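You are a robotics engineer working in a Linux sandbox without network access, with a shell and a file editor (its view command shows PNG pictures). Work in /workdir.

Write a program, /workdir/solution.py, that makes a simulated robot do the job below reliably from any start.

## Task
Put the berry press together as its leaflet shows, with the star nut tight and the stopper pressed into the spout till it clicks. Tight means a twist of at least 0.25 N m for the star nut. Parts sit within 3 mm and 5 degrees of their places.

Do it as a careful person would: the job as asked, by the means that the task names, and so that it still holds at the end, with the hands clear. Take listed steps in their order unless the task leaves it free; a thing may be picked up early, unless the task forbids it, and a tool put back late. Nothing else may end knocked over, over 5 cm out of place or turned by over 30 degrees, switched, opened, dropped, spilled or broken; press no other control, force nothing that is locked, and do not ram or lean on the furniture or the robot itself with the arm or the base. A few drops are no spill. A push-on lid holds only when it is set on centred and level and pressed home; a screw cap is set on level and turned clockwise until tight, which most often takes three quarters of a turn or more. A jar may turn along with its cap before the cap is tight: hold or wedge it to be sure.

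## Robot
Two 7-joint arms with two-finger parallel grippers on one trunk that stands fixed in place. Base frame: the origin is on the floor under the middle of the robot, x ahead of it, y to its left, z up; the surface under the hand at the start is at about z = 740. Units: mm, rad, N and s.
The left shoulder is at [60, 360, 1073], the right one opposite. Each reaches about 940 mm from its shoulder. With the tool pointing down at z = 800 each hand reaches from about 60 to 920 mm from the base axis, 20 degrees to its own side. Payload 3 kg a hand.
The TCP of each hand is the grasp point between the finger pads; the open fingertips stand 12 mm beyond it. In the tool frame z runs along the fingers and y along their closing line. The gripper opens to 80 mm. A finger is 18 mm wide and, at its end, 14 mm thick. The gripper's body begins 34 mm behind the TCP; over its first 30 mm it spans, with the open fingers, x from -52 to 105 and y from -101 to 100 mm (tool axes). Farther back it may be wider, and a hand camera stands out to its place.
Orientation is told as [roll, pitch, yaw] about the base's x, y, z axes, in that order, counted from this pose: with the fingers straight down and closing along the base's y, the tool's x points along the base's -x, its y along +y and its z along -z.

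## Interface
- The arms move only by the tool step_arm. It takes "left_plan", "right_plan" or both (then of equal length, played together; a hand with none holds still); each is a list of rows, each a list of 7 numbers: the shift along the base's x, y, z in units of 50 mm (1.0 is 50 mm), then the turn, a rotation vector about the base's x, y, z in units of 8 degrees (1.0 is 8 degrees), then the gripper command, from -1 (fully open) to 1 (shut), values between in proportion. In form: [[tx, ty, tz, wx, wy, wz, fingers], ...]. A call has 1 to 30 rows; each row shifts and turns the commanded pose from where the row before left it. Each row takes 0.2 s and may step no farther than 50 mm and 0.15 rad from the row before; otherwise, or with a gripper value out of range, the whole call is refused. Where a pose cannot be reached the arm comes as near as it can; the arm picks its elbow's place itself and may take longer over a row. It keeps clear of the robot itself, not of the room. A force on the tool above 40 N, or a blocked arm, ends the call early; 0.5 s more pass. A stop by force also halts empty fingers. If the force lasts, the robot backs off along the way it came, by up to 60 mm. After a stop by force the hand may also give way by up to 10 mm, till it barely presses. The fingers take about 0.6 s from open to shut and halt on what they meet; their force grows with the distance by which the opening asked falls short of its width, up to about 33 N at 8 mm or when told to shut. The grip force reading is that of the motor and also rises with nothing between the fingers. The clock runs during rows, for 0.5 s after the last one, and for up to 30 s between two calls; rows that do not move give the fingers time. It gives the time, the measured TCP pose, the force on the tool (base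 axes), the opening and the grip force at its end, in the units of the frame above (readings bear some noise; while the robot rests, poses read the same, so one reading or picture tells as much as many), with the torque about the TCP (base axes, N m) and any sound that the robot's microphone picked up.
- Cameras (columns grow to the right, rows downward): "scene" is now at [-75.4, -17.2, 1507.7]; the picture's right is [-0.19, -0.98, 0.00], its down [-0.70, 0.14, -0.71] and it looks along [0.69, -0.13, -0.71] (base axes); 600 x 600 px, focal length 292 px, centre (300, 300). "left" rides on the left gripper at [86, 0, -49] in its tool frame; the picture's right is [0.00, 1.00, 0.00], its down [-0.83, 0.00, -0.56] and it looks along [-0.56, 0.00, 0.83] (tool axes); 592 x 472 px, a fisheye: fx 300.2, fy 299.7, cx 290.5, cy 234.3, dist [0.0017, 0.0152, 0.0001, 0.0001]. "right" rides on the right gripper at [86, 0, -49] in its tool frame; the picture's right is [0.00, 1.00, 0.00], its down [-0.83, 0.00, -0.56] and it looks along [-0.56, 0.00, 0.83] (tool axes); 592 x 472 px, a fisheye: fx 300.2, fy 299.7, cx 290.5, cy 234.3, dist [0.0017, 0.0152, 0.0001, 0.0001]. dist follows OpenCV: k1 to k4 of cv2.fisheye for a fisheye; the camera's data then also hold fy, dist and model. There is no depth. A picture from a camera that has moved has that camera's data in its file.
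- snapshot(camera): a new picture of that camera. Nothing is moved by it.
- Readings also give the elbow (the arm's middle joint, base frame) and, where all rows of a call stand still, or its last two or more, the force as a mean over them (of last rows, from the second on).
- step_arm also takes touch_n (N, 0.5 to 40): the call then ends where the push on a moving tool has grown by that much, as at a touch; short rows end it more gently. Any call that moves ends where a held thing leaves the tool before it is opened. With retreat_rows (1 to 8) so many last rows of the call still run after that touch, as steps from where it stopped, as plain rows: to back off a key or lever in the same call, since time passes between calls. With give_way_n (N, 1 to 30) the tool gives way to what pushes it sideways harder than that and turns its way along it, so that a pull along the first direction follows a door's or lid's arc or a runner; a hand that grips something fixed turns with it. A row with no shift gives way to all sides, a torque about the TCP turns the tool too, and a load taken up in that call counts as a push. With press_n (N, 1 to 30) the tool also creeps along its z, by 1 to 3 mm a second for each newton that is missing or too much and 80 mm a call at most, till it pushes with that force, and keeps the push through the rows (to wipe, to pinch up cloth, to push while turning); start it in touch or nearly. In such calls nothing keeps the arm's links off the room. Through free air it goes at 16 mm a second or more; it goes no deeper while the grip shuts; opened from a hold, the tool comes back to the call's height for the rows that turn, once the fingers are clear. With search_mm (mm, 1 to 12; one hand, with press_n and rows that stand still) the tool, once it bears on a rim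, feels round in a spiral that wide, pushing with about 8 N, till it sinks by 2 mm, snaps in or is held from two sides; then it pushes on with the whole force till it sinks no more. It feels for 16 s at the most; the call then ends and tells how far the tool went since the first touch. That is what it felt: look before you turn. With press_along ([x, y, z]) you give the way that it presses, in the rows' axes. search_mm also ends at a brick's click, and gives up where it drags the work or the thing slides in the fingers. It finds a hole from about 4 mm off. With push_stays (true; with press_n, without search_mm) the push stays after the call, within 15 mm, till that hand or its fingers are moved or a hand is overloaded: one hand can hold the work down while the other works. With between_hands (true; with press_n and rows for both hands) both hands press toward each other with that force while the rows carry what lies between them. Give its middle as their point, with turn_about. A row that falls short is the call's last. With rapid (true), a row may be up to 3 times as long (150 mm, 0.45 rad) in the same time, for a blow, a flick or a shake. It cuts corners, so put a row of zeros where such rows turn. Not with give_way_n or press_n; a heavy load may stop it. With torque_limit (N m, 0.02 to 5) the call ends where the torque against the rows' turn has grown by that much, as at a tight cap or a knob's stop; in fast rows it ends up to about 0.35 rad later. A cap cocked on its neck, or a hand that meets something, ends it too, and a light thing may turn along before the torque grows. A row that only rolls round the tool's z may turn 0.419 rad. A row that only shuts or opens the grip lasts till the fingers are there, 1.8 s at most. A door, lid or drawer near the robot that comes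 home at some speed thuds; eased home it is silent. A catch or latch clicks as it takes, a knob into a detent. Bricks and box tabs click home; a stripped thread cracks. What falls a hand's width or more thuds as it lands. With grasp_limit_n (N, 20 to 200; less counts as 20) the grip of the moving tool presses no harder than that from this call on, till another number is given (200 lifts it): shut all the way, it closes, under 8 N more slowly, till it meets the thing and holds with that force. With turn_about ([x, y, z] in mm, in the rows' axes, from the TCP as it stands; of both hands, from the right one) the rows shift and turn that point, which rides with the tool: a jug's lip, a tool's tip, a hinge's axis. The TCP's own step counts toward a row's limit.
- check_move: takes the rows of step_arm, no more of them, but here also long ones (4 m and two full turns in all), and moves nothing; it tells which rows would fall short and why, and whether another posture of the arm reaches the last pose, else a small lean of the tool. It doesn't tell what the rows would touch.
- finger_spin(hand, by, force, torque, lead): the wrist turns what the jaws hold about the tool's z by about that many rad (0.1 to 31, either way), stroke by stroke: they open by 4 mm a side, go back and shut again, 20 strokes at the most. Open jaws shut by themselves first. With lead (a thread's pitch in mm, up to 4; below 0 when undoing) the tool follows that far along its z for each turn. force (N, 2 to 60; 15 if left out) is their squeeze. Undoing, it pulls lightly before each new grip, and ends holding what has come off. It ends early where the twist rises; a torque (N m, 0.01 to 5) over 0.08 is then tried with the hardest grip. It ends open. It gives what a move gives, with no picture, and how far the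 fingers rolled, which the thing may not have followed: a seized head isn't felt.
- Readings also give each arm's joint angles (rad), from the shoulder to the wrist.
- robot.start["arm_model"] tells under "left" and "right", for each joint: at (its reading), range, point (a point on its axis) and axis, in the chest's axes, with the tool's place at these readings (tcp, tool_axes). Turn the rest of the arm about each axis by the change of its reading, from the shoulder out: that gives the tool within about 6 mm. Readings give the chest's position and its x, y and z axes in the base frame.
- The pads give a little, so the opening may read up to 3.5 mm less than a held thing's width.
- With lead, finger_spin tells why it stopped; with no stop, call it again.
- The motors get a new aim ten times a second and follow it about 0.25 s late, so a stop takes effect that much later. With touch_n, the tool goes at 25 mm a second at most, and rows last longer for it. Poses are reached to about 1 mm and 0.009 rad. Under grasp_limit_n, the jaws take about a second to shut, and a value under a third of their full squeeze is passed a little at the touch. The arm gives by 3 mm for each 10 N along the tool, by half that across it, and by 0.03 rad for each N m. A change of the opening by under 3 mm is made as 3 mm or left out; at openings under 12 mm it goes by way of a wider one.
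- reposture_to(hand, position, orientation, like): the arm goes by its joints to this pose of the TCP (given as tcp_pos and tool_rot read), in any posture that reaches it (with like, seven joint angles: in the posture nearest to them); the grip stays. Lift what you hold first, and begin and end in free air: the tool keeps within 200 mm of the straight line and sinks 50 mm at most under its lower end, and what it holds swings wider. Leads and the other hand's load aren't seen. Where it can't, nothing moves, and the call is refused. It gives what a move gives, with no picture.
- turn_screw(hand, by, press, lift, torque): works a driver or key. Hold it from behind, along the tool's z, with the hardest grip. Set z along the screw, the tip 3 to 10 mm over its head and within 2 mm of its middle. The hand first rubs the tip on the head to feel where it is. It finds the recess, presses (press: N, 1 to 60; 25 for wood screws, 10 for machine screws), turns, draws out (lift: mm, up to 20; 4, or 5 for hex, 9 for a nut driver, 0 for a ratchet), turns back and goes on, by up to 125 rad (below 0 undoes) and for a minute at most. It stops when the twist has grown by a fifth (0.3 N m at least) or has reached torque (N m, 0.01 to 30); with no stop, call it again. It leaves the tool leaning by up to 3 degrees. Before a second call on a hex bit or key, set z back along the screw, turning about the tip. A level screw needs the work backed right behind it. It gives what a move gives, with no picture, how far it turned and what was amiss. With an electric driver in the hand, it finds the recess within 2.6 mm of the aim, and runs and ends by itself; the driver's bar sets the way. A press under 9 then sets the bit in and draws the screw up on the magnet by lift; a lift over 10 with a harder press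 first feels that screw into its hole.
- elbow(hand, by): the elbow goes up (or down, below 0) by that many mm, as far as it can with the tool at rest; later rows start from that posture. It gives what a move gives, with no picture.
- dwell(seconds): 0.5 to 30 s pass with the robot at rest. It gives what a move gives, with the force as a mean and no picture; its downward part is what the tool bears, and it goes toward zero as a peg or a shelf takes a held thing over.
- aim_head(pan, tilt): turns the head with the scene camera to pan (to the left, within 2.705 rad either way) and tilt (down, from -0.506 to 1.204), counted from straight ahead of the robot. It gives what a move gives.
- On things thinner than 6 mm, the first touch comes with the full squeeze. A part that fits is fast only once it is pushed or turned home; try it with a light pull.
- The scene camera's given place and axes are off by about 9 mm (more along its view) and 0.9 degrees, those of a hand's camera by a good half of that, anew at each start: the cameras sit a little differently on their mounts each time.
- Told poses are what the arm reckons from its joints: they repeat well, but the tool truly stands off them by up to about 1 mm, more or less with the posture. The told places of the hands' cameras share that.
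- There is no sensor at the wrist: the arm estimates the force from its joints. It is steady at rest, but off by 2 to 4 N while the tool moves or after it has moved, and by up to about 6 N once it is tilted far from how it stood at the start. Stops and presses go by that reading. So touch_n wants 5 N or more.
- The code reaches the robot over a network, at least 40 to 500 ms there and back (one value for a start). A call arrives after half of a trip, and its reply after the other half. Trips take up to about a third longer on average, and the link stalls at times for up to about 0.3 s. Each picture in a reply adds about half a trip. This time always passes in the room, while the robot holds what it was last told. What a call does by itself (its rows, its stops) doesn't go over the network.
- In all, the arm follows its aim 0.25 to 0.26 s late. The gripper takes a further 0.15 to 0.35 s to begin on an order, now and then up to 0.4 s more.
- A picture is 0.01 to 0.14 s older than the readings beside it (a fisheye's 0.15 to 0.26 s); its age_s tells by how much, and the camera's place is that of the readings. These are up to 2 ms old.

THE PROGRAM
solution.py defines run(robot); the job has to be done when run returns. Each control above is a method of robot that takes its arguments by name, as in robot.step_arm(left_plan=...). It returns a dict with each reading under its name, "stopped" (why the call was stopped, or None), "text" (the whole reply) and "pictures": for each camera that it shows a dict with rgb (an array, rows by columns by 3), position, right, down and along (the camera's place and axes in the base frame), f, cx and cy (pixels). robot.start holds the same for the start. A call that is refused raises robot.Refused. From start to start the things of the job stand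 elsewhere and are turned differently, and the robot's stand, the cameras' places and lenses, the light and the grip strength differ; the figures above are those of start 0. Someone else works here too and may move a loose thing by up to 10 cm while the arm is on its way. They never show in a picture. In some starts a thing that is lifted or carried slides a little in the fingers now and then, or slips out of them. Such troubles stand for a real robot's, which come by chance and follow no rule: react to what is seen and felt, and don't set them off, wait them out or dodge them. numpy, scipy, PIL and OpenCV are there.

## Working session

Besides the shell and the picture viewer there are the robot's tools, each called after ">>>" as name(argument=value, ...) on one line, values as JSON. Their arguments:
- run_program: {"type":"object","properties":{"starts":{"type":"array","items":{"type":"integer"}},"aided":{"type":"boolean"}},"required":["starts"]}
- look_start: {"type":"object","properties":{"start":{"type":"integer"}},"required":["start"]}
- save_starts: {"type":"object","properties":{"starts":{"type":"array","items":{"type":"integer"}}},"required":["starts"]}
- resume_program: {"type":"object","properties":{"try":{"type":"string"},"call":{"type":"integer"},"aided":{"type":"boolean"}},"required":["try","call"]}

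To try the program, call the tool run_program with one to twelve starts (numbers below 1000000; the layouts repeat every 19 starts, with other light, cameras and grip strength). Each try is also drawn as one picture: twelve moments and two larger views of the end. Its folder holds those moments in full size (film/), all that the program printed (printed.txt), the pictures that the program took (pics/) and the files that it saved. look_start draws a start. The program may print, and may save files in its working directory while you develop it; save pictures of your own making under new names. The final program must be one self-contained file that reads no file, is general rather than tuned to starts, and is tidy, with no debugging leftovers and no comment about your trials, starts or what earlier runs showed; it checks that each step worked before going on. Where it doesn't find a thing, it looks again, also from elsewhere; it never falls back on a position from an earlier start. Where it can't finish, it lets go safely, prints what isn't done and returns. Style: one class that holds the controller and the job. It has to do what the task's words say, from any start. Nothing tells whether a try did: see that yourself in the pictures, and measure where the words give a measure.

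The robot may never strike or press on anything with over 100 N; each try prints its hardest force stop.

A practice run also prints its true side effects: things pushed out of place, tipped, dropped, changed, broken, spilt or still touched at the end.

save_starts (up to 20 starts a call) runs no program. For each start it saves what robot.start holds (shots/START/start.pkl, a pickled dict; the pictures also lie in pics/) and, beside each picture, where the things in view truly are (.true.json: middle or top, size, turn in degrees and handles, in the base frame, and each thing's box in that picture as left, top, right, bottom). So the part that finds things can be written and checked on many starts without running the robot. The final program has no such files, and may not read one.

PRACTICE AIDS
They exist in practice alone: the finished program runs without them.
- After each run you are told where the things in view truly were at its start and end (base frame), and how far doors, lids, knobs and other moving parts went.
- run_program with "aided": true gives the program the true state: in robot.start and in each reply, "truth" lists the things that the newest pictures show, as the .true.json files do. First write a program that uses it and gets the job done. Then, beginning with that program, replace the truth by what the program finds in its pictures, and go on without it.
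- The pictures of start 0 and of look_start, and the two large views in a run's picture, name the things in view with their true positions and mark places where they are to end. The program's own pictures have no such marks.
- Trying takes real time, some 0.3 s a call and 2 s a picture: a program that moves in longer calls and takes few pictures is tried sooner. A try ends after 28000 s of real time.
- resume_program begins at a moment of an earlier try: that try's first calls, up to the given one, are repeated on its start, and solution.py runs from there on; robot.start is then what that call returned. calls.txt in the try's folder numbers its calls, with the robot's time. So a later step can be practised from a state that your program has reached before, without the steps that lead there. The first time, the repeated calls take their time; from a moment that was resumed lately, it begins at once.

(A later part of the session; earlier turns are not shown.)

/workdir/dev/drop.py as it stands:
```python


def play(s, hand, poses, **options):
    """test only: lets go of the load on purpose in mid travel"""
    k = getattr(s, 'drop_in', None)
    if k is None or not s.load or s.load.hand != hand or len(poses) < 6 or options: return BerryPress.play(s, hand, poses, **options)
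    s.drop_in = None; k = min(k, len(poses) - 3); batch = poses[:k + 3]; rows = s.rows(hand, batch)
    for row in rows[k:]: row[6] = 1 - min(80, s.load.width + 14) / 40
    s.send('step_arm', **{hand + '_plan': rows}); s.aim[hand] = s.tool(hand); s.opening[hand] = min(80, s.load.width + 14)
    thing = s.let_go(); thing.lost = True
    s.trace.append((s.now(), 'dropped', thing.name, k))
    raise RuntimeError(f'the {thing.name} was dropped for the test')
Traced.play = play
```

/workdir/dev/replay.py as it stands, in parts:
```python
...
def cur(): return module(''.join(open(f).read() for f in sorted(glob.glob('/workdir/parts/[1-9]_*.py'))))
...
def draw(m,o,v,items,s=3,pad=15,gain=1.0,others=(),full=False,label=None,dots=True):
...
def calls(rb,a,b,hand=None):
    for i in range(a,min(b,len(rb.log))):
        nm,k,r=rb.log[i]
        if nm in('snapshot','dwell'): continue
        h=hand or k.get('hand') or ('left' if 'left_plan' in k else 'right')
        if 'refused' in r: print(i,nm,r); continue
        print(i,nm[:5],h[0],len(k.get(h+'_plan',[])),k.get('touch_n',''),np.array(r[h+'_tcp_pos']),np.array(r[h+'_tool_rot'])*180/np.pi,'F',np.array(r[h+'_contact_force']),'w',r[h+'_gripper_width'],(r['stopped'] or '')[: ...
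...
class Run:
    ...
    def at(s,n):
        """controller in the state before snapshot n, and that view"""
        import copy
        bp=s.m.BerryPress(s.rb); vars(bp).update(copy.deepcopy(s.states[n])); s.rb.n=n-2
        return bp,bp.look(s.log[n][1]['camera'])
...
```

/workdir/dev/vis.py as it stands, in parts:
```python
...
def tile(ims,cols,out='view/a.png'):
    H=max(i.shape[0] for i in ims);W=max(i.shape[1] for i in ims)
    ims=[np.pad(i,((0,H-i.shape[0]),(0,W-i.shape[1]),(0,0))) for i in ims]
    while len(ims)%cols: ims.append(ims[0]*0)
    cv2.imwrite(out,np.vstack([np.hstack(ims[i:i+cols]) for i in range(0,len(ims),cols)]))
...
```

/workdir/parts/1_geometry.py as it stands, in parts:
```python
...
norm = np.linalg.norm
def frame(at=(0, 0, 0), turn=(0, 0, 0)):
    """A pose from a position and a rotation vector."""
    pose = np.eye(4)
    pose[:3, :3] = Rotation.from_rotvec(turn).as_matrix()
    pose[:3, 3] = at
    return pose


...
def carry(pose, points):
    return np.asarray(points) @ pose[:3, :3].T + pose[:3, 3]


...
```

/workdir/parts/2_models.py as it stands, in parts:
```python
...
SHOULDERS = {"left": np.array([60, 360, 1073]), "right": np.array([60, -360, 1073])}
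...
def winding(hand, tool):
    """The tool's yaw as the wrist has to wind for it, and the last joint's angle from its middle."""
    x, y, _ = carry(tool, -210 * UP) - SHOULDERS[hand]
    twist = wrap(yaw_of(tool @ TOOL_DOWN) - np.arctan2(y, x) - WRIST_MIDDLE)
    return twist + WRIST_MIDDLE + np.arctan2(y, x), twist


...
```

```bash
cd /workdir
cat > dev/r2.py <<'EOF'
from replay import *
ims=[]
for st in (12,13,14,15):
    r=Run(f'021_start{st}'); m=r.m
    for t in r.trace:
        if t[1]=='sample' and t[2]=='stave':
            ks=[k for k in sorted(r.states) if t[3]<k<=t[0]]
            if not ks: continue
            bp,v=r.at(ks[-1]); im=draw(m,bp,v,[],s=1,full=True)[90:472,90:500].copy(); im=cv2.resize(im,None,fx=.6,fy=.6,interpolation=cv2.INTER_AREA); cv2.putText(im,f'{st}:{t[0]} n{len(ks)}',(3,14),0,.5,(0,0,255),1); ims.append(im)
    for i,x in enumerate(r.log):
        if x[2].get('stopped') and ('blocked' in x[2]['stopped'] or 'limit' in x[2]['stopped']): print(st,end=' ');calls(r.rb,i,i+1); print('    elbow',x[2]['left_elbow'],x[2]['left_joint angles'],[t[1] for t in r.trace if t[0]==i-1 and t[1][0]=='>'])
print(len(ims)); tile(ims,6)
EOF
python3 dev/r2.py
```

```text
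13 190 step_ l 2  [492.9 -67.  886.1] [  0.06   0.06 120.09] F [-0.7  2.   1.7] w 21.6 stopped in row 2 (left hand):  
    elbow [261.2, 273.0, 1314.8] [0.187, 0.513, 0.62, 1.984, -0.419, 0.771, -3.135] ['>see_load', '>rows']
13 329 step_ l 29  [ 381.7  371.3 1123.1] [ -0.63  -0.29 -17.36] F [ 0.2  0.9 -0.9] w 59.4 stopped in row 28 (left hand): 
    elbow [-61.9, 558.1, 1302.9] [-2.337, 0.986, 2.501, 2.583, -0.517, 1.449, 0.176] ['>let_go', '>views_round', '>use', '>park', '>travel', '>gauge', '>rows']
14 406 step_ l 5  [595.5  45.  873.4] [   2.41  -12.89 -121.41] F [0.  1.7 4.1] w 22.0 stopped in row 4 (left hand):  
    elbow [229.1, 212.9, 1310.8] [0.855, 0.511, -0.387, 1.941, 0.606, 0.78, -2.047] ['>see_load', '>rows']
14 429 step_ l 15  [ 406.3  360.  1124.4] [0.23 2.92 0.23] F [-0.9 -0.2  0.6] w 80.0 stopped in row 14 (left hand): 
    elbow [-20.0, 560.1, 1318.0] [0.937, -0.899, -0.721, 2.489, -0.525, 1.477, 0.52] ['>set_hoop', '>take', '>approach', '>plan_grip', '>use', '>park', '>travel', '>gauge', '>rows']
14 430 step_ l 4  [ 402.5  365.  1127.2] [0.4  2.81 0.11] F [0.8 0.8 0.7] w 80.0 stopped in row 3 (left hand):  
    elbow [-31.9, 545.9, 1325.0] [0.86, -0.873, -0.672, 2.496, -0.487, 1.464, 0.473] ['>slide_on', '>onto_spindle', '>take', '>approach', '>plan_grip', '>use', '>park', '>travel', '>gauge', '>rows']
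14 431 step_ l 4  [ 374.4  403.4 1130.2] [-0.06  0.29  0.  ] F [ 1.1  0.5 -0.8] w 80.0 stopped in row 4 (left hand):  
    elbow [-78.0, 558.1, 1294.0] [0.754, -1.023, -0.653, 2.567, -0.541, 1.506, 0.415] ['>slide_on', '>onto_spindle', '>take', '>approach', '>plan_grip', '>use', '>park', '>travel', '>gauge', '>rows']
23
```

View /workdir/view/a.png

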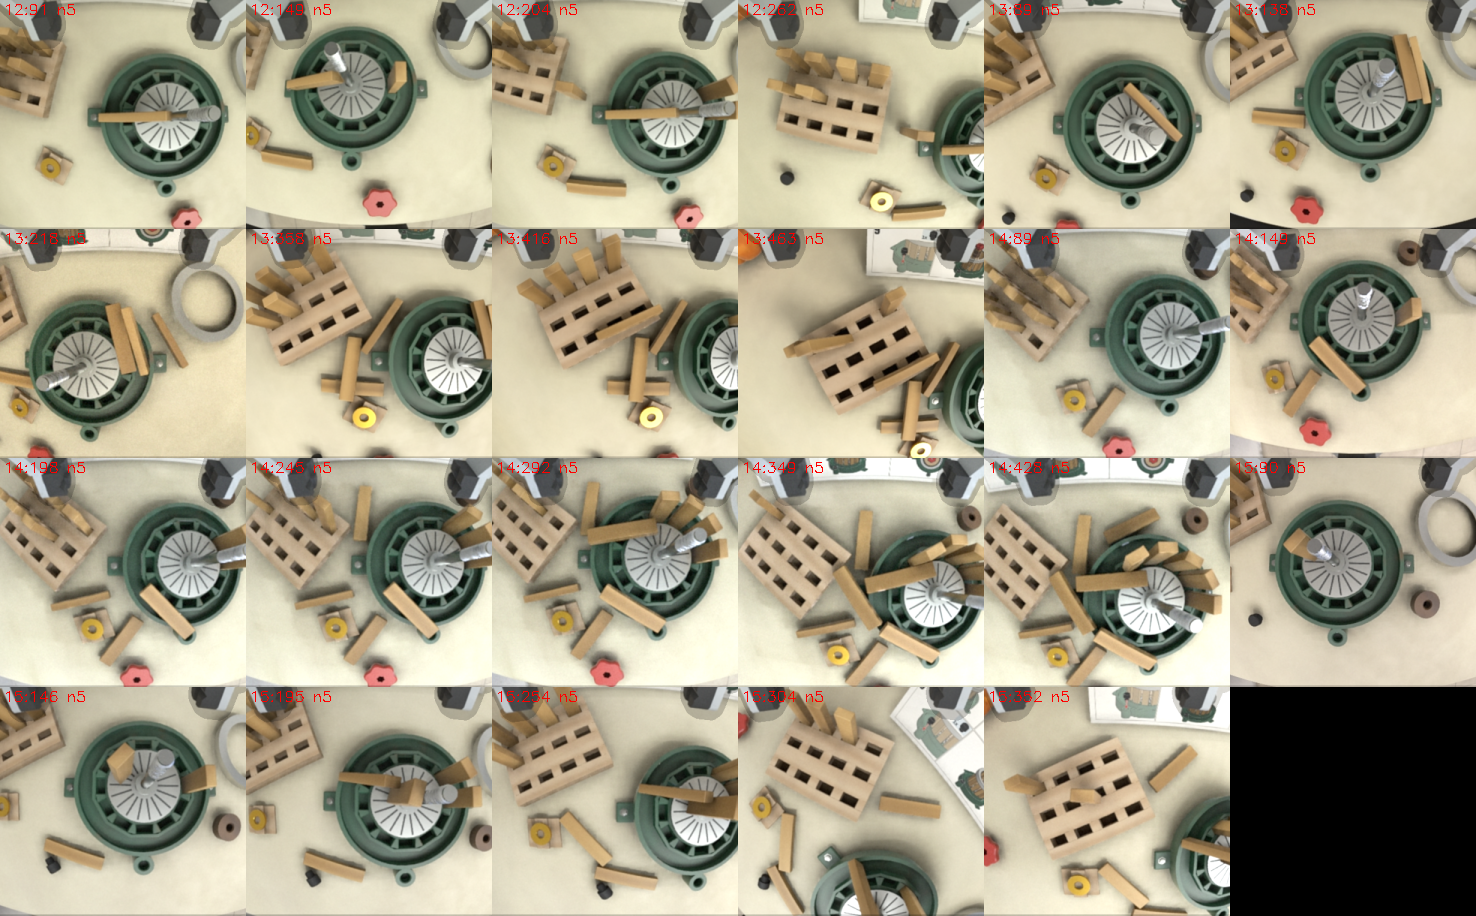

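```bash
cd /workdir && cat > dev/r2.py <<'EOF'
from replay import *
for run in sorted(glob.glob('runs/019*'))+sorted(glob.glob('runs/021*')):
    r=Run(run[5:]); b=r.states[max(r.states)]['bench'][:3,3]
    E=np.array([x[2]['left_elbow'] for x in r.log if 'left_elbow' in x[2]]); F=np.array([x[2]['right_elbow'] for x in r.log if 'left_elbow' in x[2]])
    P=np.array([x[2]['left_tcp_pos'] for x in r.log if 'left_elbow' in x[2]]); i=E[:,1].argmax()
    print(run[5:],b[:2].round(),'max left elbow',E[i],'rel',round(E[i,1]-b[1]),'tcp',P[i],'right min',F[:,1].min(), 'start',E[0])
EOF
python3 dev/r2.py; ls runs/021_start14/film; python3 -c "
import cv2,glob,numpy as np
f=sorted(glob.glob('/workdir/runs/021_start14/film/*'))
a=cv2.imread(f[-3]); b=cv2.imread(sorted(glob.glob('/workdir/runs/021_start14/pics/*scene.png'))[-1]); print(f[-3],a.shape)
cv2.imwrite('/workdir/view/a.png',np.hstack([cv2.resize(a,(600,600)),b]))"
```

```text
019_start10 [461. 140.] max left elbow [ 178.  400. 1375.] rel 260 tcp [488.5 458.9 848.5] right min -417.1 start [  36.  347. 1398.]
019_start11 [ 560. -111.] max left elbow [-121.   395.9 1342. ] rel 507 tcp [ 358.7  380.1 1119.8] right min -516.2 start [  49.9  350.3 1399. ]
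019_start2 [510.  90.] max left elbow [ 157.   366.9 1384.9] rel 277 tcp [495.6 408.9 877.8] right min -602.0 start [ -11.1  360.9 1392. ]
019_start3 [510. 139.] max left elbow [ 210.   375.9 1363. ] rel 237 tcp [ 628.5  411.7 1080.2] right min -628.0 start [  20.8  356.  1396.9]
019_start4 [560. -10.] max left elbow [-119.   374.1 1346. ] rel 384 tcp [ 360.8  380.6 1120. ] right min -525.1 start [ 126.   355.8 1392.9]
019_start5 [461.  39.] max left elbow [  37.   359.1 1399.2] rel 320 tcp [ 502.1  398.1 1085.5] right min -634.1 start [  37.   359.1 1399.2]
019_start6 [510.  39.] max left elbow [ 147.   362.9 1388.1] rel 324 tcp [484.6 379.5 878.3] right min -580.1 start [  31.   352.9 1398.1]
019_start7 [459.  41.] max left elbow [ -74.  363. 1371.] rel 322 tcp [ 344.   337.2 1079.7] right min -607.1 start [  -5.1  360.1 1393. ]
019_start8 [511.  40.] max left elbow [-122.   365.9 1344. ] rel 326 tcp [ 358.7  380.  1120.6] right min -579.0 start [ -66.8  365.1 1373.9]
019_start9 [560. -11.] max left elbow [-120.1  362.1 1345.3] rel 373 tcp [ 359.6  380.7 1119.7] right min -533.9 start [ 113.1  356.  1395.1]
021_start12 [509.  91.] max left elbow [-109.   412.  1346.9] rel 321 tcp [ 370.2  410.2 1129.4] right min -672.1 start [-108.1  347.  1353. ]
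021_start13 [460.  -8.] max left elbow [ -61.9  558.1 1302.9] rel 566 tcp [ 381.7  371.3 1123.1] right min -614.0 start [   5.1  353.9 1394.9]
021_start14 [560. -11.] max left elbow [ -20.   560.1 1318. ] rel 571 tcp [ 406.3  360.  1124.4] right min -525.2 start [  61.2  352.  1399.1]
021_start15 [561. -10.] max left elbow [-110.   427.  1343.9] rel 437 tcp [ 368.8  409.6 1129.6] right min -543.1 start [  59.9  353.1 1400. ]
00_0s.png
01_19s.png
02_57s.png
03_96s.png
04_126s.png
05_157s.png
06_220s.png
07_281s.png
08_347s.png
09_434s.png
10_596s.png
11_683s.png
/workdir/runs/021_start14/film/09_434s.png (400, 640, 3)
```

View /workdir/view/a.png

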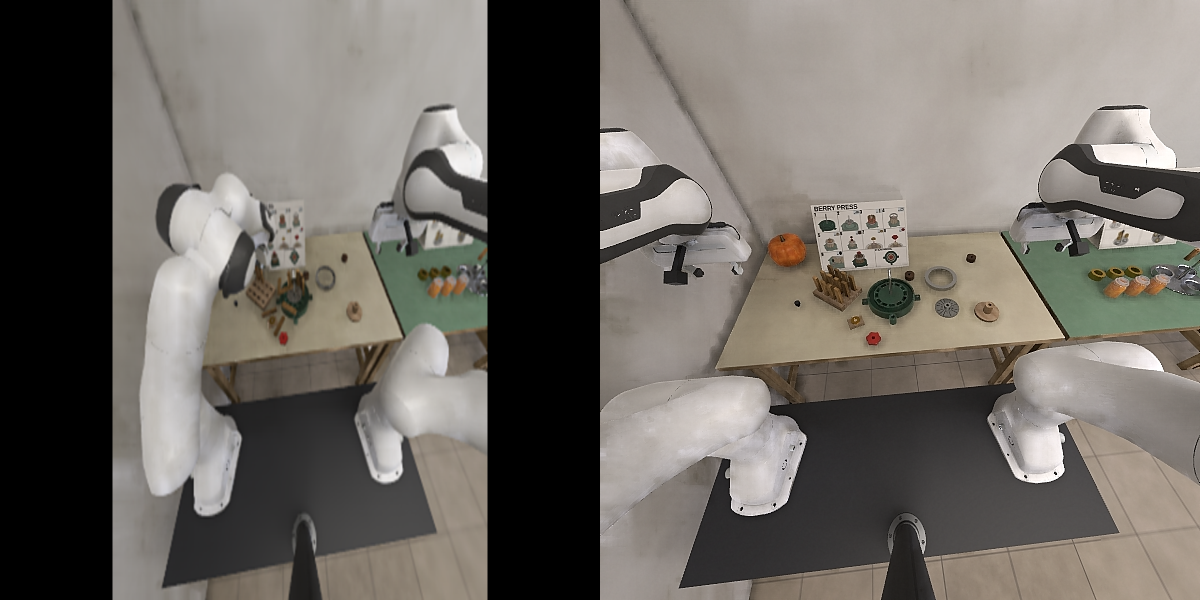

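```bash
cd /workdir && cat > dev/r2.py <<'EOF'
from replay import *
from scipy.spatial.transform import Rotation as R
m=cur()
def sw(x,h):
    tool=m.frame(x[h+'_tcp_pos'],R.from_euler('xyz',x[h+'_tool_rot']).as_rotvec())@m.TOOL_DOWN
    w=m.carry(tool,-210*m.UP)-m.SHOULDERS[h]; e=np.array(x[h+'_elbow'])-m.SHOULDERS[h]
    n=np.cross(m.UP,w); n/=np.linalg.norm(n); return e@n, m.winding(h,tool)[1]
for run,h,a,b in (('021_start14','left',0,432),('021_start13','left',150,335),('019_start5','right',0,330)):
    r=Run(run); last=None; print(run)
    for i,x in enumerate(r.log[a:b],a):
        if h+'_elbow' not in x[2]: continue
        s,tw=sw(x[2],h)
        if last is None or abs(s-last)>35:
            print('  ',i,round(s),'twist',round(tw,1),np.array(x[2][h+'_tcp_pos']).round(),np.degrees(x[2][h+'_tool_rot']).round(),np.array(x[2][h+'_joint angles']).round(1)); last=s
EOF
python3 dev/r2.py
```

```text
021_start14
   0 -7 twist 1.0 [ 519.  242. 1104.] [0. 0. 0.] [ 0.1 -0.2  0.1  2.3  0.   1.1  0.2]
   2 37 twist 0.6 [ 369.  410. 1130.] [ 0. -0.  0.] [ 0.  -0.8 -0.1  2.6 -0.1  1.3 -0.1]
   7 -13 twist 1.0 [ 401.  265. 1080.] [ 0. 15.  0.] [ 0.1 -0.4  0.1  2.5  0.1  1.4  0.2]
   16 35 twist -0.8 [568.  61. 971.] [  -0.    0. -120.] [ 0.1  0.3  0.5  2.  -0.2  0.9 -1.4]
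   64 0 twist 0.4 [552. 202. 872.] [  0.  -0. -38.] [ 0.3  0.2  0.   2.3  0.   0.6 -0.4]
   129 105 twist 0.6 [ 370.  410. 1130.] [-0. -0. -0.] [ 0.3 -0.8 -0.3  2.6 -0.3  1.4  0.1]
   151 -47 twist 0.2 [626. 297. 877.] [ -0.   0. -39.] [ 0.5  0.4 -0.4  2.1  0.3  0.7 -0.7]
   159 17 twist -2.7 [592. -65. 950.] [  0.  -0. 120.] [ 0.5  0.5  0.2  1.6 -0.1  1.  -3.5]
   170 -55 twist 0.5 [585. 177. 879.] [  0.  -0. -38.] [ 0.9  0.4 -0.5  2.2  0.3  0.6 -0.5]
   207 -10 twist -2.2 [615. -43. 888.] [ -0.   0. 151.] [ 0.7  0.6 -0.1  1.6  0.   0.9 -3.1]
   217 -89 twist 0.3 [633. 239. 878.] [  0.  -0. -38.] [ 0.9  0.5 -0.7  2.1  0.5  0.7 -0.8]
   254 -36 twist -1.8 [622. -10. 889.] [   0.    0. -179.] [ 0.8  0.6 -0.3  1.7  0.2  0.9 -2.7]
   264 -104 twist 0.5 [617. 150. 878.] [ -0.  -0. -38.] [ 1.1  0.6 -0.8  2.   0.6  0.8 -0.7]
   287 -68 twist 1.4 [586. -68. 959.] [ 0. 25.  0.] [ 1.   0.9 -0.7  1.2  0.7  1.7  0.4]
   293 -112 twist 0.4 [642. 182. 878.] [  0.   0. -38.] [ 1.   0.6 -0.8  2.   0.6  0.8 -0.7]
   301 -53 twist -1.3 [615.  22. 888.] [   0.   -0. -150.] [ 0.9  0.6 -0.4  1.8  0.3  0.8 -2.3]
   321 -117 twist 0.4 [666. 214. 879.] [ -0.   0. -38.] [ 1.   0.7 -0.8  1.9  0.6  0.9 -0.8]
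   358 -72 twist -0.8 [592.  43. 895.] [   0.    0. -121.] [ 1.1  0.5 -0.6  1.9  0.4  0.8 -1.8]
   429 200 twist 0.8 [ 406.  360. 1124.] [0. 3. 0.] [ 0.9 -0.9 -0.7  2.5 -0.5  1.5  0.5]
021_start13
   151 76 twist -2.6 [492. -66. 892.] [ -0.   0. 120.] [ 0.2  0.5  0.6  2.  -0.4  0.8 -3.1]
   193 -118 twist 0.5 [ 377.  385. 1128.] [ -0.   0. -13.] [-0.6 -0.8  0.4  2.6  0.3  1.4 -0.6]
   233 -78 twist -1.8 [519. -24. 901.] [  0.  -0. 171.] [-1.8 -0.5  2.5  2.   0.4  0.8 -2.9]
   329 203 twist 0.4 [ 382.  371. 1123.] [ -1.  -0. -17.] [-2.3  1.   2.5  2.6 -0.5  1.4  0.2]
   330 -66 twist 1.6 [552. 202. 878.] [ 0.  0. 29.] [-2.1 -0.3  2.4  2.3  0.4  0.6  0.6]
019_start5
   0 -6 twist 0.5 [ 679. -145. 1083.] [0. 0. 0.] [ 0.3  0.3  0.1  1.6 -0.   1.2  0.4]
   35 128 twist -1.7 [435. 105. 971.] [ -0.   0. -90.] [ 1.9  0.6 -1.1  2.   0.6  1.   2.1]
   38 -39 twist -0.1 [358.  27. 972.] [ 0. -0.  0.] [ 2.2 -0.1 -1.3  2.4 -0.2  0.8  1. ]
   41 82 twist -0.2 [340.  28. 875.] [ 0.  0. -0.] [ 2.   0.3 -1.   2.5  0.5  0.6  0.6]
   44 -280 twist 0.9 [ 358. -381. 1120.] [ 0.  0. -0.] [ 1.  -1.3 -0.7  2.6 -0.7  1.7  0.7]
   301 -232 twist 0.6 [ 629. -416.  815.] [  0.   0. -15.] [ 1.9 -1.1 -2.   2.  -1.3  1.   0.9]
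```

```bash
cd /workdir; wc -l parts/*; cat parts/1_geometry.py parts/2_models.py
```

```text
  189 parts/1_geometry.py
  110 parts/2_models.py
  159 parts/3_motion.py
  182 parts/4_vision.py
  132 parts/5_survey.py
  184 parts/6_handling.py
  126 parts/7_job.py
 1082 total
"""Puts the berry press together in the order of its leaflet.

Things are modelled as boxes and tubes. The same solids give the outlines that are fitted to the
pictures, tell what hides what, and keep the hands clear. Poses are 4 x 4 matrices in mm and rad.
"""
from types import SimpleNamespace

import cv2
import numpy as np
from scipy.spatial.transform import Rotation

DEG = np.pi / 180
UP = np.array([0.0, 0.0, 1.0])
TABLE = 740.0
HANDS = ("left", "right")
inv = np.linalg.inv
norm = np.linalg.norm


def frame(at=(0, 0, 0), turn=(0, 0, 0)):
    """A pose from a position and a rotation vector."""
    pose = np.eye(4)
    pose[:3, :3] = Rotation.from_rotvec(turn).as_matrix()
    pose[:3, 3] = at
    return pose


def upright(x=0.0, y=0.0, z=0.0, yaw=0.0):
    return frame((x, y, z), (0, 0, yaw))


def carry(pose, points):
    return np.asarray(points) @ pose[:3, :3].T + pose[:3, 3]


def turn_of(pose):
    return Rotation.from_matrix(pose[:3, :3]).as_rotvec()


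def yaw_of(pose):
    """The part of a pose's turn that is about the vertical."""
    return np.arctan2(pose[1, 0] - pose[0, 1], pose[0, 0] + pose[1, 1])


def tilt_of(pose):
    return np.arccos(np.clip(pose[2, 2], -1, 1))


def raised(pose, by):
    return frame(by * UP) @ pose


def backed(tool, by):
    return tool @ frame(-by * UP)


def at_least(pose, z):
    return raised(pose, max(0.0, z - pose[2, 3]))


def apart(one, other):
    return norm(one[:3, 3] - other[:3, 3])


def wrap(angle, period=2 * np.pi):
    return (angle + period / 2) % period - period / 2


def grid(xs, ys, z):
    x, y = np.meshgrid(xs, ys, indexing="ij")
    return np.stack([x, y, np.full(x.shape, z)], -1).astype(float)


def lattice(step, x=0, y=0, z=0):
    """Shifts in even steps, up to x, y and z either way."""
    axes = [step * np.arange(-(span // step), span // step + 1) for span in (x, y, z)]
    return np.stack(np.meshgrid(*axes, indexing="ij"), -1).reshape(-1, 3)


def box(x, y, z, pose=np.eye(4)):
    """A box from its extents along the axes of a pose."""
    span = np.array([x, y, z], float)
    return SimpleNamespace(pose=pose @ frame(span.mean(1)), half=np.ptp(span, axis=1) / 2, bore=None, lobes=0)


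def tube(radius, bore, z, x=0.0, y=0.0, lobes=0.0):
    """An upright tube; lobes is the height of six waves round its outside."""
    half = np.array([radius, radius, (z[1] - z[0]) / 2], float)
    return SimpleNamespace(pose=frame((x, y, np.mean(z))), half=half, bore=bore, lobes=lobes)


def placed(pose, solids):
    return [SimpleNamespace(**{**vars(solid), "pose": pose @ solid.pose}) for solid in solids]


def clearance(solids, points, limit=150.0):
    """The distance of each point from the nearest solid, negative inside and limit at most."""
    nearest = np.full(points.shape[:-1], limit)
    low, high = points.reshape(-1, 3).min(0, initial=1e4), points.reshape(-1, 3).max(0, initial=-1e4)
    for solid in solids:
        middle = solid.pose[:3, 3]
        if norm(middle - np.clip(middle, low, high)) > norm(solid.half) + limit:
            continue
        gap = np.abs((points - middle) @ solid.pose[:3, :3])
        if solid.bore is not None:
            radius = np.hypot(gap[..., 0], gap[..., 1])
            gap[..., 0] = np.maximum(radius - solid.lobes, solid.half[0] + (solid.bore or -1e3) - radius)
            gap[..., 1] = -1e3
        gap -= solid.half
        nearest = np.minimum(nearest, norm(np.maximum(gap, 0), axis=-1) + np.minimum(gap.max(-1), 0))
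    return nearest


def hidden(solids, eye, points):
    """Tells which points lie behind a solid as seen from the eye."""
    covered = np.zeros(len(points), bool)
    for solid in solids:
        back = inv(solid.pose)
        start = carry(back, eye)
        ray = carry(back, points) - start + 1e-9
        half = solid.half - 0.2
        near, far = np.sort([(-half - start) / ray, (half - start) / ray], axis=0)
        enter, leave = np.maximum(near.max(1), 0), np.minimum(far.min(1), 1)
        if solid.bore is not None:
            square = (ray[:, :2] ** 2).sum(1)
            middle = -ray[:, :2] @ start[:2] / square
            miss = start[:2] @ start[:2] - middle ** 2 * square
            outer, inner = (np.sqrt(np.maximum(radius ** 2 - miss, 0) / square)
                            for radius in (half[0] - solid.lobes, solid.bore and solid.bore + 0.2))
            enter, leave = np.maximum(enter, middle - outer), np.minimum(leave, middle + outer)
            leave[(enter >= middle - inner) & (leave <= middle + inner)] = -1
        covered |= leave > enter
    return covered


def line(start, end, spacing, shade=0):
    """Edge marks along a line: rows of point, direction and shade (1 where the right is brighter)."""
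    start, way = np.array(start, float), np.subtract(end, start)
    count = max(2, round(norm(way) / spacing))
    points = start + way * (np.arange(count)[:, None] + 0.8) / (count + 0.6)
    return np.c_[points, np.tile([*way / norm(way), shade], (count, 1))]


def ring(radius, z, spacing, shade=0, x=0.0, lobes=0.0):
    """Edge marks round a level circle, counter-clockwise."""
    angle = np.linspace(0, 2 * np.pi, max(12, round(2 * np.pi * radius / spacing)), endpoint=False)
    circle = (radius + lobes * np.cos(6 * angle)) * np.exp(1j * angle)
    way = np.roll(circle, -1) - np.roll(circle, 1)
    way /= abs(way)
    ones = np.ones_like(angle)
    return np.c_[x + circle.real, circle.imag, z * ones, way.real, way.imag, 0 * ones, shade * ones]


def carry_marks(pose, marks):
    return np.c_[carry(pose, marks[:, :3]), marks[:, 3:6] @ pose[:3, :3].T, marks[:, 6]]


def outline(solids, eye, spacing):
    """Edge marks on the edges and silhouettes of solids, hidden ones included."""
    found = []
    for solid in solids:
        half, marks = solid.half, []
        if solid.bore is None:
            for axis in np.flatnonzero(half > 1.5):
                for corner in ([1, 1, 1], [1, 1, -1], [1, -1, 1], [1, -1, -1]):
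                    end = np.roll(corner, axis) * half
                    marks.append(line(end - 2 * half[axis] * np.eye(3)[axis], end, spacing))
        else:
            for z in (-half[2], half[2]):
                marks.append(ring(half[0], z, spacing, lobes=solid.lobes))
                if solid.bore:
                    marks.append(ring(solid.bore, z, spacing))
            x, y, _ = carry(inv(solid.pose), eye)
            if np.hypot(x, y) > half[0] and not solid.lobes:
                for side in (-1, 1):
                    rim = half[0] * np.exp(1j * (np.arctan2(y, x) + side * np.arccos(half[0] / np.hypot(x, y))))
                    marks.append(line((rim.real, rim.imag, -half[2]), (rim.real, rim.imag, half[2]), spacing))
        found.append(carry_marks(solid.pose, np.concatenate(marks)))
    return np.concatenate(found)


def sample(image, pixels):
    """Interpolates an image at any array of pixel positions."""
    flat = pixels.reshape(-1, 2).astype(np.float32)
    rows = np.pad(flat, ((0, 1000 - len(flat) % 1000), (0, 0))).reshape(-1, 1000, 2)
    values = cv2.remap(image, rows, None, cv2.INTER_LINEAR)
    return values.reshape(-1, *image.shape[2:])[:len(flat)].reshape(pixels.shape[:-1] + image.shape[2:])


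# Each thing stands on z = 0 of its own frame. The base's spout points along its -x.
SPOUT = -114.0
SPINDLE_TOP = 183.7
SOCKETS = [upright(yaw=k * 30 * DEG) @ upright(60, 0, 22) for k in range(12)]
SLOTS = [upright(x, y, 6) for x in (-42, 0, 42) for y in (-60, -20, 20, 60)]
SHAPES = {
    "base": [tube(5.73, 0, (40, SPINDLE_TOP)), tube(99.75, 93.6, (0, 36)), tube(72, 0, (0, 39)),
             tube(14.8, 7.55, (0, 36), x=SPOUT), box((-14, 14), (-126, 126), (0, 14))],
    "disc": [tube(49.9, 6.4, (0, 5.1)), tube(13, 6.4, (5.1, 21.1))],
    "stave": [box((-6, 6), (-11, 11), (1, 99))],
    "hoop": [tube(72.9, 56.9, (16.1, 19.1)), tube(72.9, 69, (0, 16.1))],
    "plunger": [tube(48.6, 6.4, (0, 12.5)), tube(16.9, 6.4, (12.5, 52.3))],
    "spacer": [tube(22.9, 8.4, (0, 22)), tube(18, 6.4, (2, 20))],
    "washer": [tube(17.9, 7.3, (0, 5.2))],
    "nut": [tube(24, 6.1, (11.7, 25.8), lobes=2), tube(12, 6.1, (0, 11.7))],
    "stopper": [tube(10.7, 0, (11.3, 25.6)), tube(6.7, 0, (1.3, 11.3))],
    "rack": [box((-66.5, 66.5), (-84, 84), (0, 26.2))],
    "block": [box((-25, 25), (-29.7, 29.7), (0, 5.5)), box((-25, 25), (-11, 11), (5.5, 14.6))],
    "leaflet": [box((0, 3), (-209, 209), (0, 297), frame(turn=(0, 28 * DEG, 0))), box((0, 200), (-209, 209), (0, 3))],
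    "pumpkin": [tube(90, 0, (0, 110)), tube(25, 0, (110, 165))],
}
# Mean and spread of log brightness, log red / green and log blue / green, against the table top.
COLOURS = {
    "base": ((-0.85, -0.33, -0.03), (0.5, 0.14, 0.15)),
    "disc": ((-0.2, -0.05, 0.12), (0.6, 0.06, 0.06)),
    "stave": ((-0.35, 0.19, -0.26), (0.4, 0.07, 0.09)),
    "hoop": ((-0.2, -0.03, 0.11), (0.5, 0.05, 0.05)),
    "plunger": ((-0.22, 0.11, -0.08), (0.3, 0.045, 0.08)),
    "spacer": ((-0.93, 0.2, -0.11), (0.3, 0.09, 0.12)),
    "washer": ((-0.3, 0.18, -0.85), (0.7, 0.14, 0.3)),
    "nut": ((-0.7, 0.95, 0.05), (0.6, 0.35, 0.25)),
    "pumpkin": ((-0.7, 0.7, -0.5), (0.5, 0.2, 0.25)),
    "stopper": ((-1.5, -0.04, 0.14), (0.45, 0.12, 0.16)),
}
# Height of the TCP over a thing's foot, its distance from the thing's axis, width held, opening before.
GRIPS = {
    "disc": (22, 0, 26, 44), "stave": (102, 0, 22, 26.5), "hoop": (23, 65, 16, 34), "plunger": (52, 0, 34, 52),
    "spacer": (20, 0, 46, 64), "washer": (9.6, 0, 36, 52), "nut": (22, 0, 54, 72), "stopper": (25, 0, 22, 40),
}
# The table, the walls behind it and to its left, in the frame of the base that is bolted to it.
ROOM = [box((-250, 445), (-1500, 635), (-40, 0)), box((465, 600), (-1500, 1500), (0, 900)),
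        box((-900, 600), (690, 800), (0, 900))]
SHOULDERS = {"left": np.array([60, 360, 1073]), "right": np.array([60, -360, 1073])}
WRIST_MIDDLE, WRIST_SPAN = -0.785, 2.86
CAMERA = np.array([[0, -0.8267, -0.5627, 86], [1, 0, 0, 0], [0, -0.5627, 0.8267, -49], [0, 0, 0, 1]])
TOOL_DOWN = np.diag([-1.0, 1.0, -1.0, 1.0])


def base_marks():
    """The sharp edges on top of the base: sockets, collar, rim and spout."""
    corners = [(-6.6, -11.55, 17.5), (6.6, -11.55, 17.5), (6.6, 11.55, 17.5), (-6.6, 11.55, 17.5)]
    socket = [line(corners[k - 1], corners[k], 4.5, 1) for k in range(4)]
    socket.append(line((11.5, -17, 18.3), (11.5, 17, 18.3), 6, -1))
    marks = [carry_marks(pose, np.concatenate(socket)) for pose in SOCKETS]
    marks += [ring(99.75, 36, 5), ring(93.6, 36, 5, 1), ring(14.8, 36, 4, x=SPOUT), ring(7.55, 36, 3, 1, x=SPOUT)]
    return np.concatenate(marks)


def fingers(opening):
    """Both fingers in the tool frame: each a pad and a shank that slants outward."""
    one = [box((-9, 9), (0, 14), (-9, 12)), box((-10, 10), (-7, 7), (-34, 0), frame((0, 9, -7), (30 * DEG, 0, 0)))]
    return [solid for yaw in (0, np.pi) for solid in placed(upright(yaw=yaw) @ upright(y=opening / 2), one)]


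def gripper(opening):
    """Fingers, palm, plug, camera, its bracket and the wrist in the tool frame."""
    return fingers(opening) + [
        box((-20, 20), (-102, 102), (-62, -34)), box((-32, 32), (-102, 102), (-100, -62)),
        box((-52, -20), (-15, 15), (-75, -45)), box((-22, 22), (-21, 21), (-25, 0), CAMERA),
        box((20, 90), (-20, 20), (-100, -75)), tube(55, 0, (-270, -100))]


def skin(solids, spacing=12):
    """Points along the edges of solids."""
    return outline(solids, 1e3 * UP, spacing)[:, :3] if solids else np.zeros((0, 3))


def tool_at(at, yaw=0.0, pitch=0.0):
    """A tool pose with the fingers down; a pitch points them forward, away from the camera."""
    return upright(*at, yaw) @ frame(turn=(0, -pitch, 0)) @ TOOL_DOWN


def winding(hand, tool):
    """The tool's yaw as the wrist has to wind for it, and the last joint's angle from its middle."""
    x, y, _ = carry(tool, -210 * UP) - SHOULDERS[hand]
    twist = wrap(yaw_of(tool @ TOOL_DOWN) - np.arctan2(y, x) - WRIST_MIDDLE)
    return twist + WRIST_MIDDLE + np.arctan2(y, x), twist


def in_reach(hand, tool):
    way = carry(tool, -210 * UP) - SHOULDERS[hand]
    along = way @ tool[:3, 2]
    span = np.hypot(along, norm(way - along * tool[:3, 2]) - 88)
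    return 240 < span < 700 and abs(winding(hand, tool)[1]) < WRIST_SPAN - 0.07


def between(hand, start, end, stride):
    """Poses along a straight line, stride mm apart at most, with the wrist turning the way its range allows."""
    ends = []
    for tool in (start, end):
        yaw = winding(hand, tool)[0]
        ends.append(np.r_[tool[:3, 3], yaw, turn_of(upright(yaw=-yaw) @ tool @ TOOL_DOWN)])
    way = ends[1] - ends[0]
    count = int(np.ceil(max(1, norm(way[:3]), 285 * (abs(way[3]) + norm(way[4:]))) / stride))
    return [upright(*value[:4]) @ frame(turn=value[4:]) @ TOOL_DOWN for value in np.linspace(*ends, count + 1)[1:]]


BASE_MARKS = base_marks()
```

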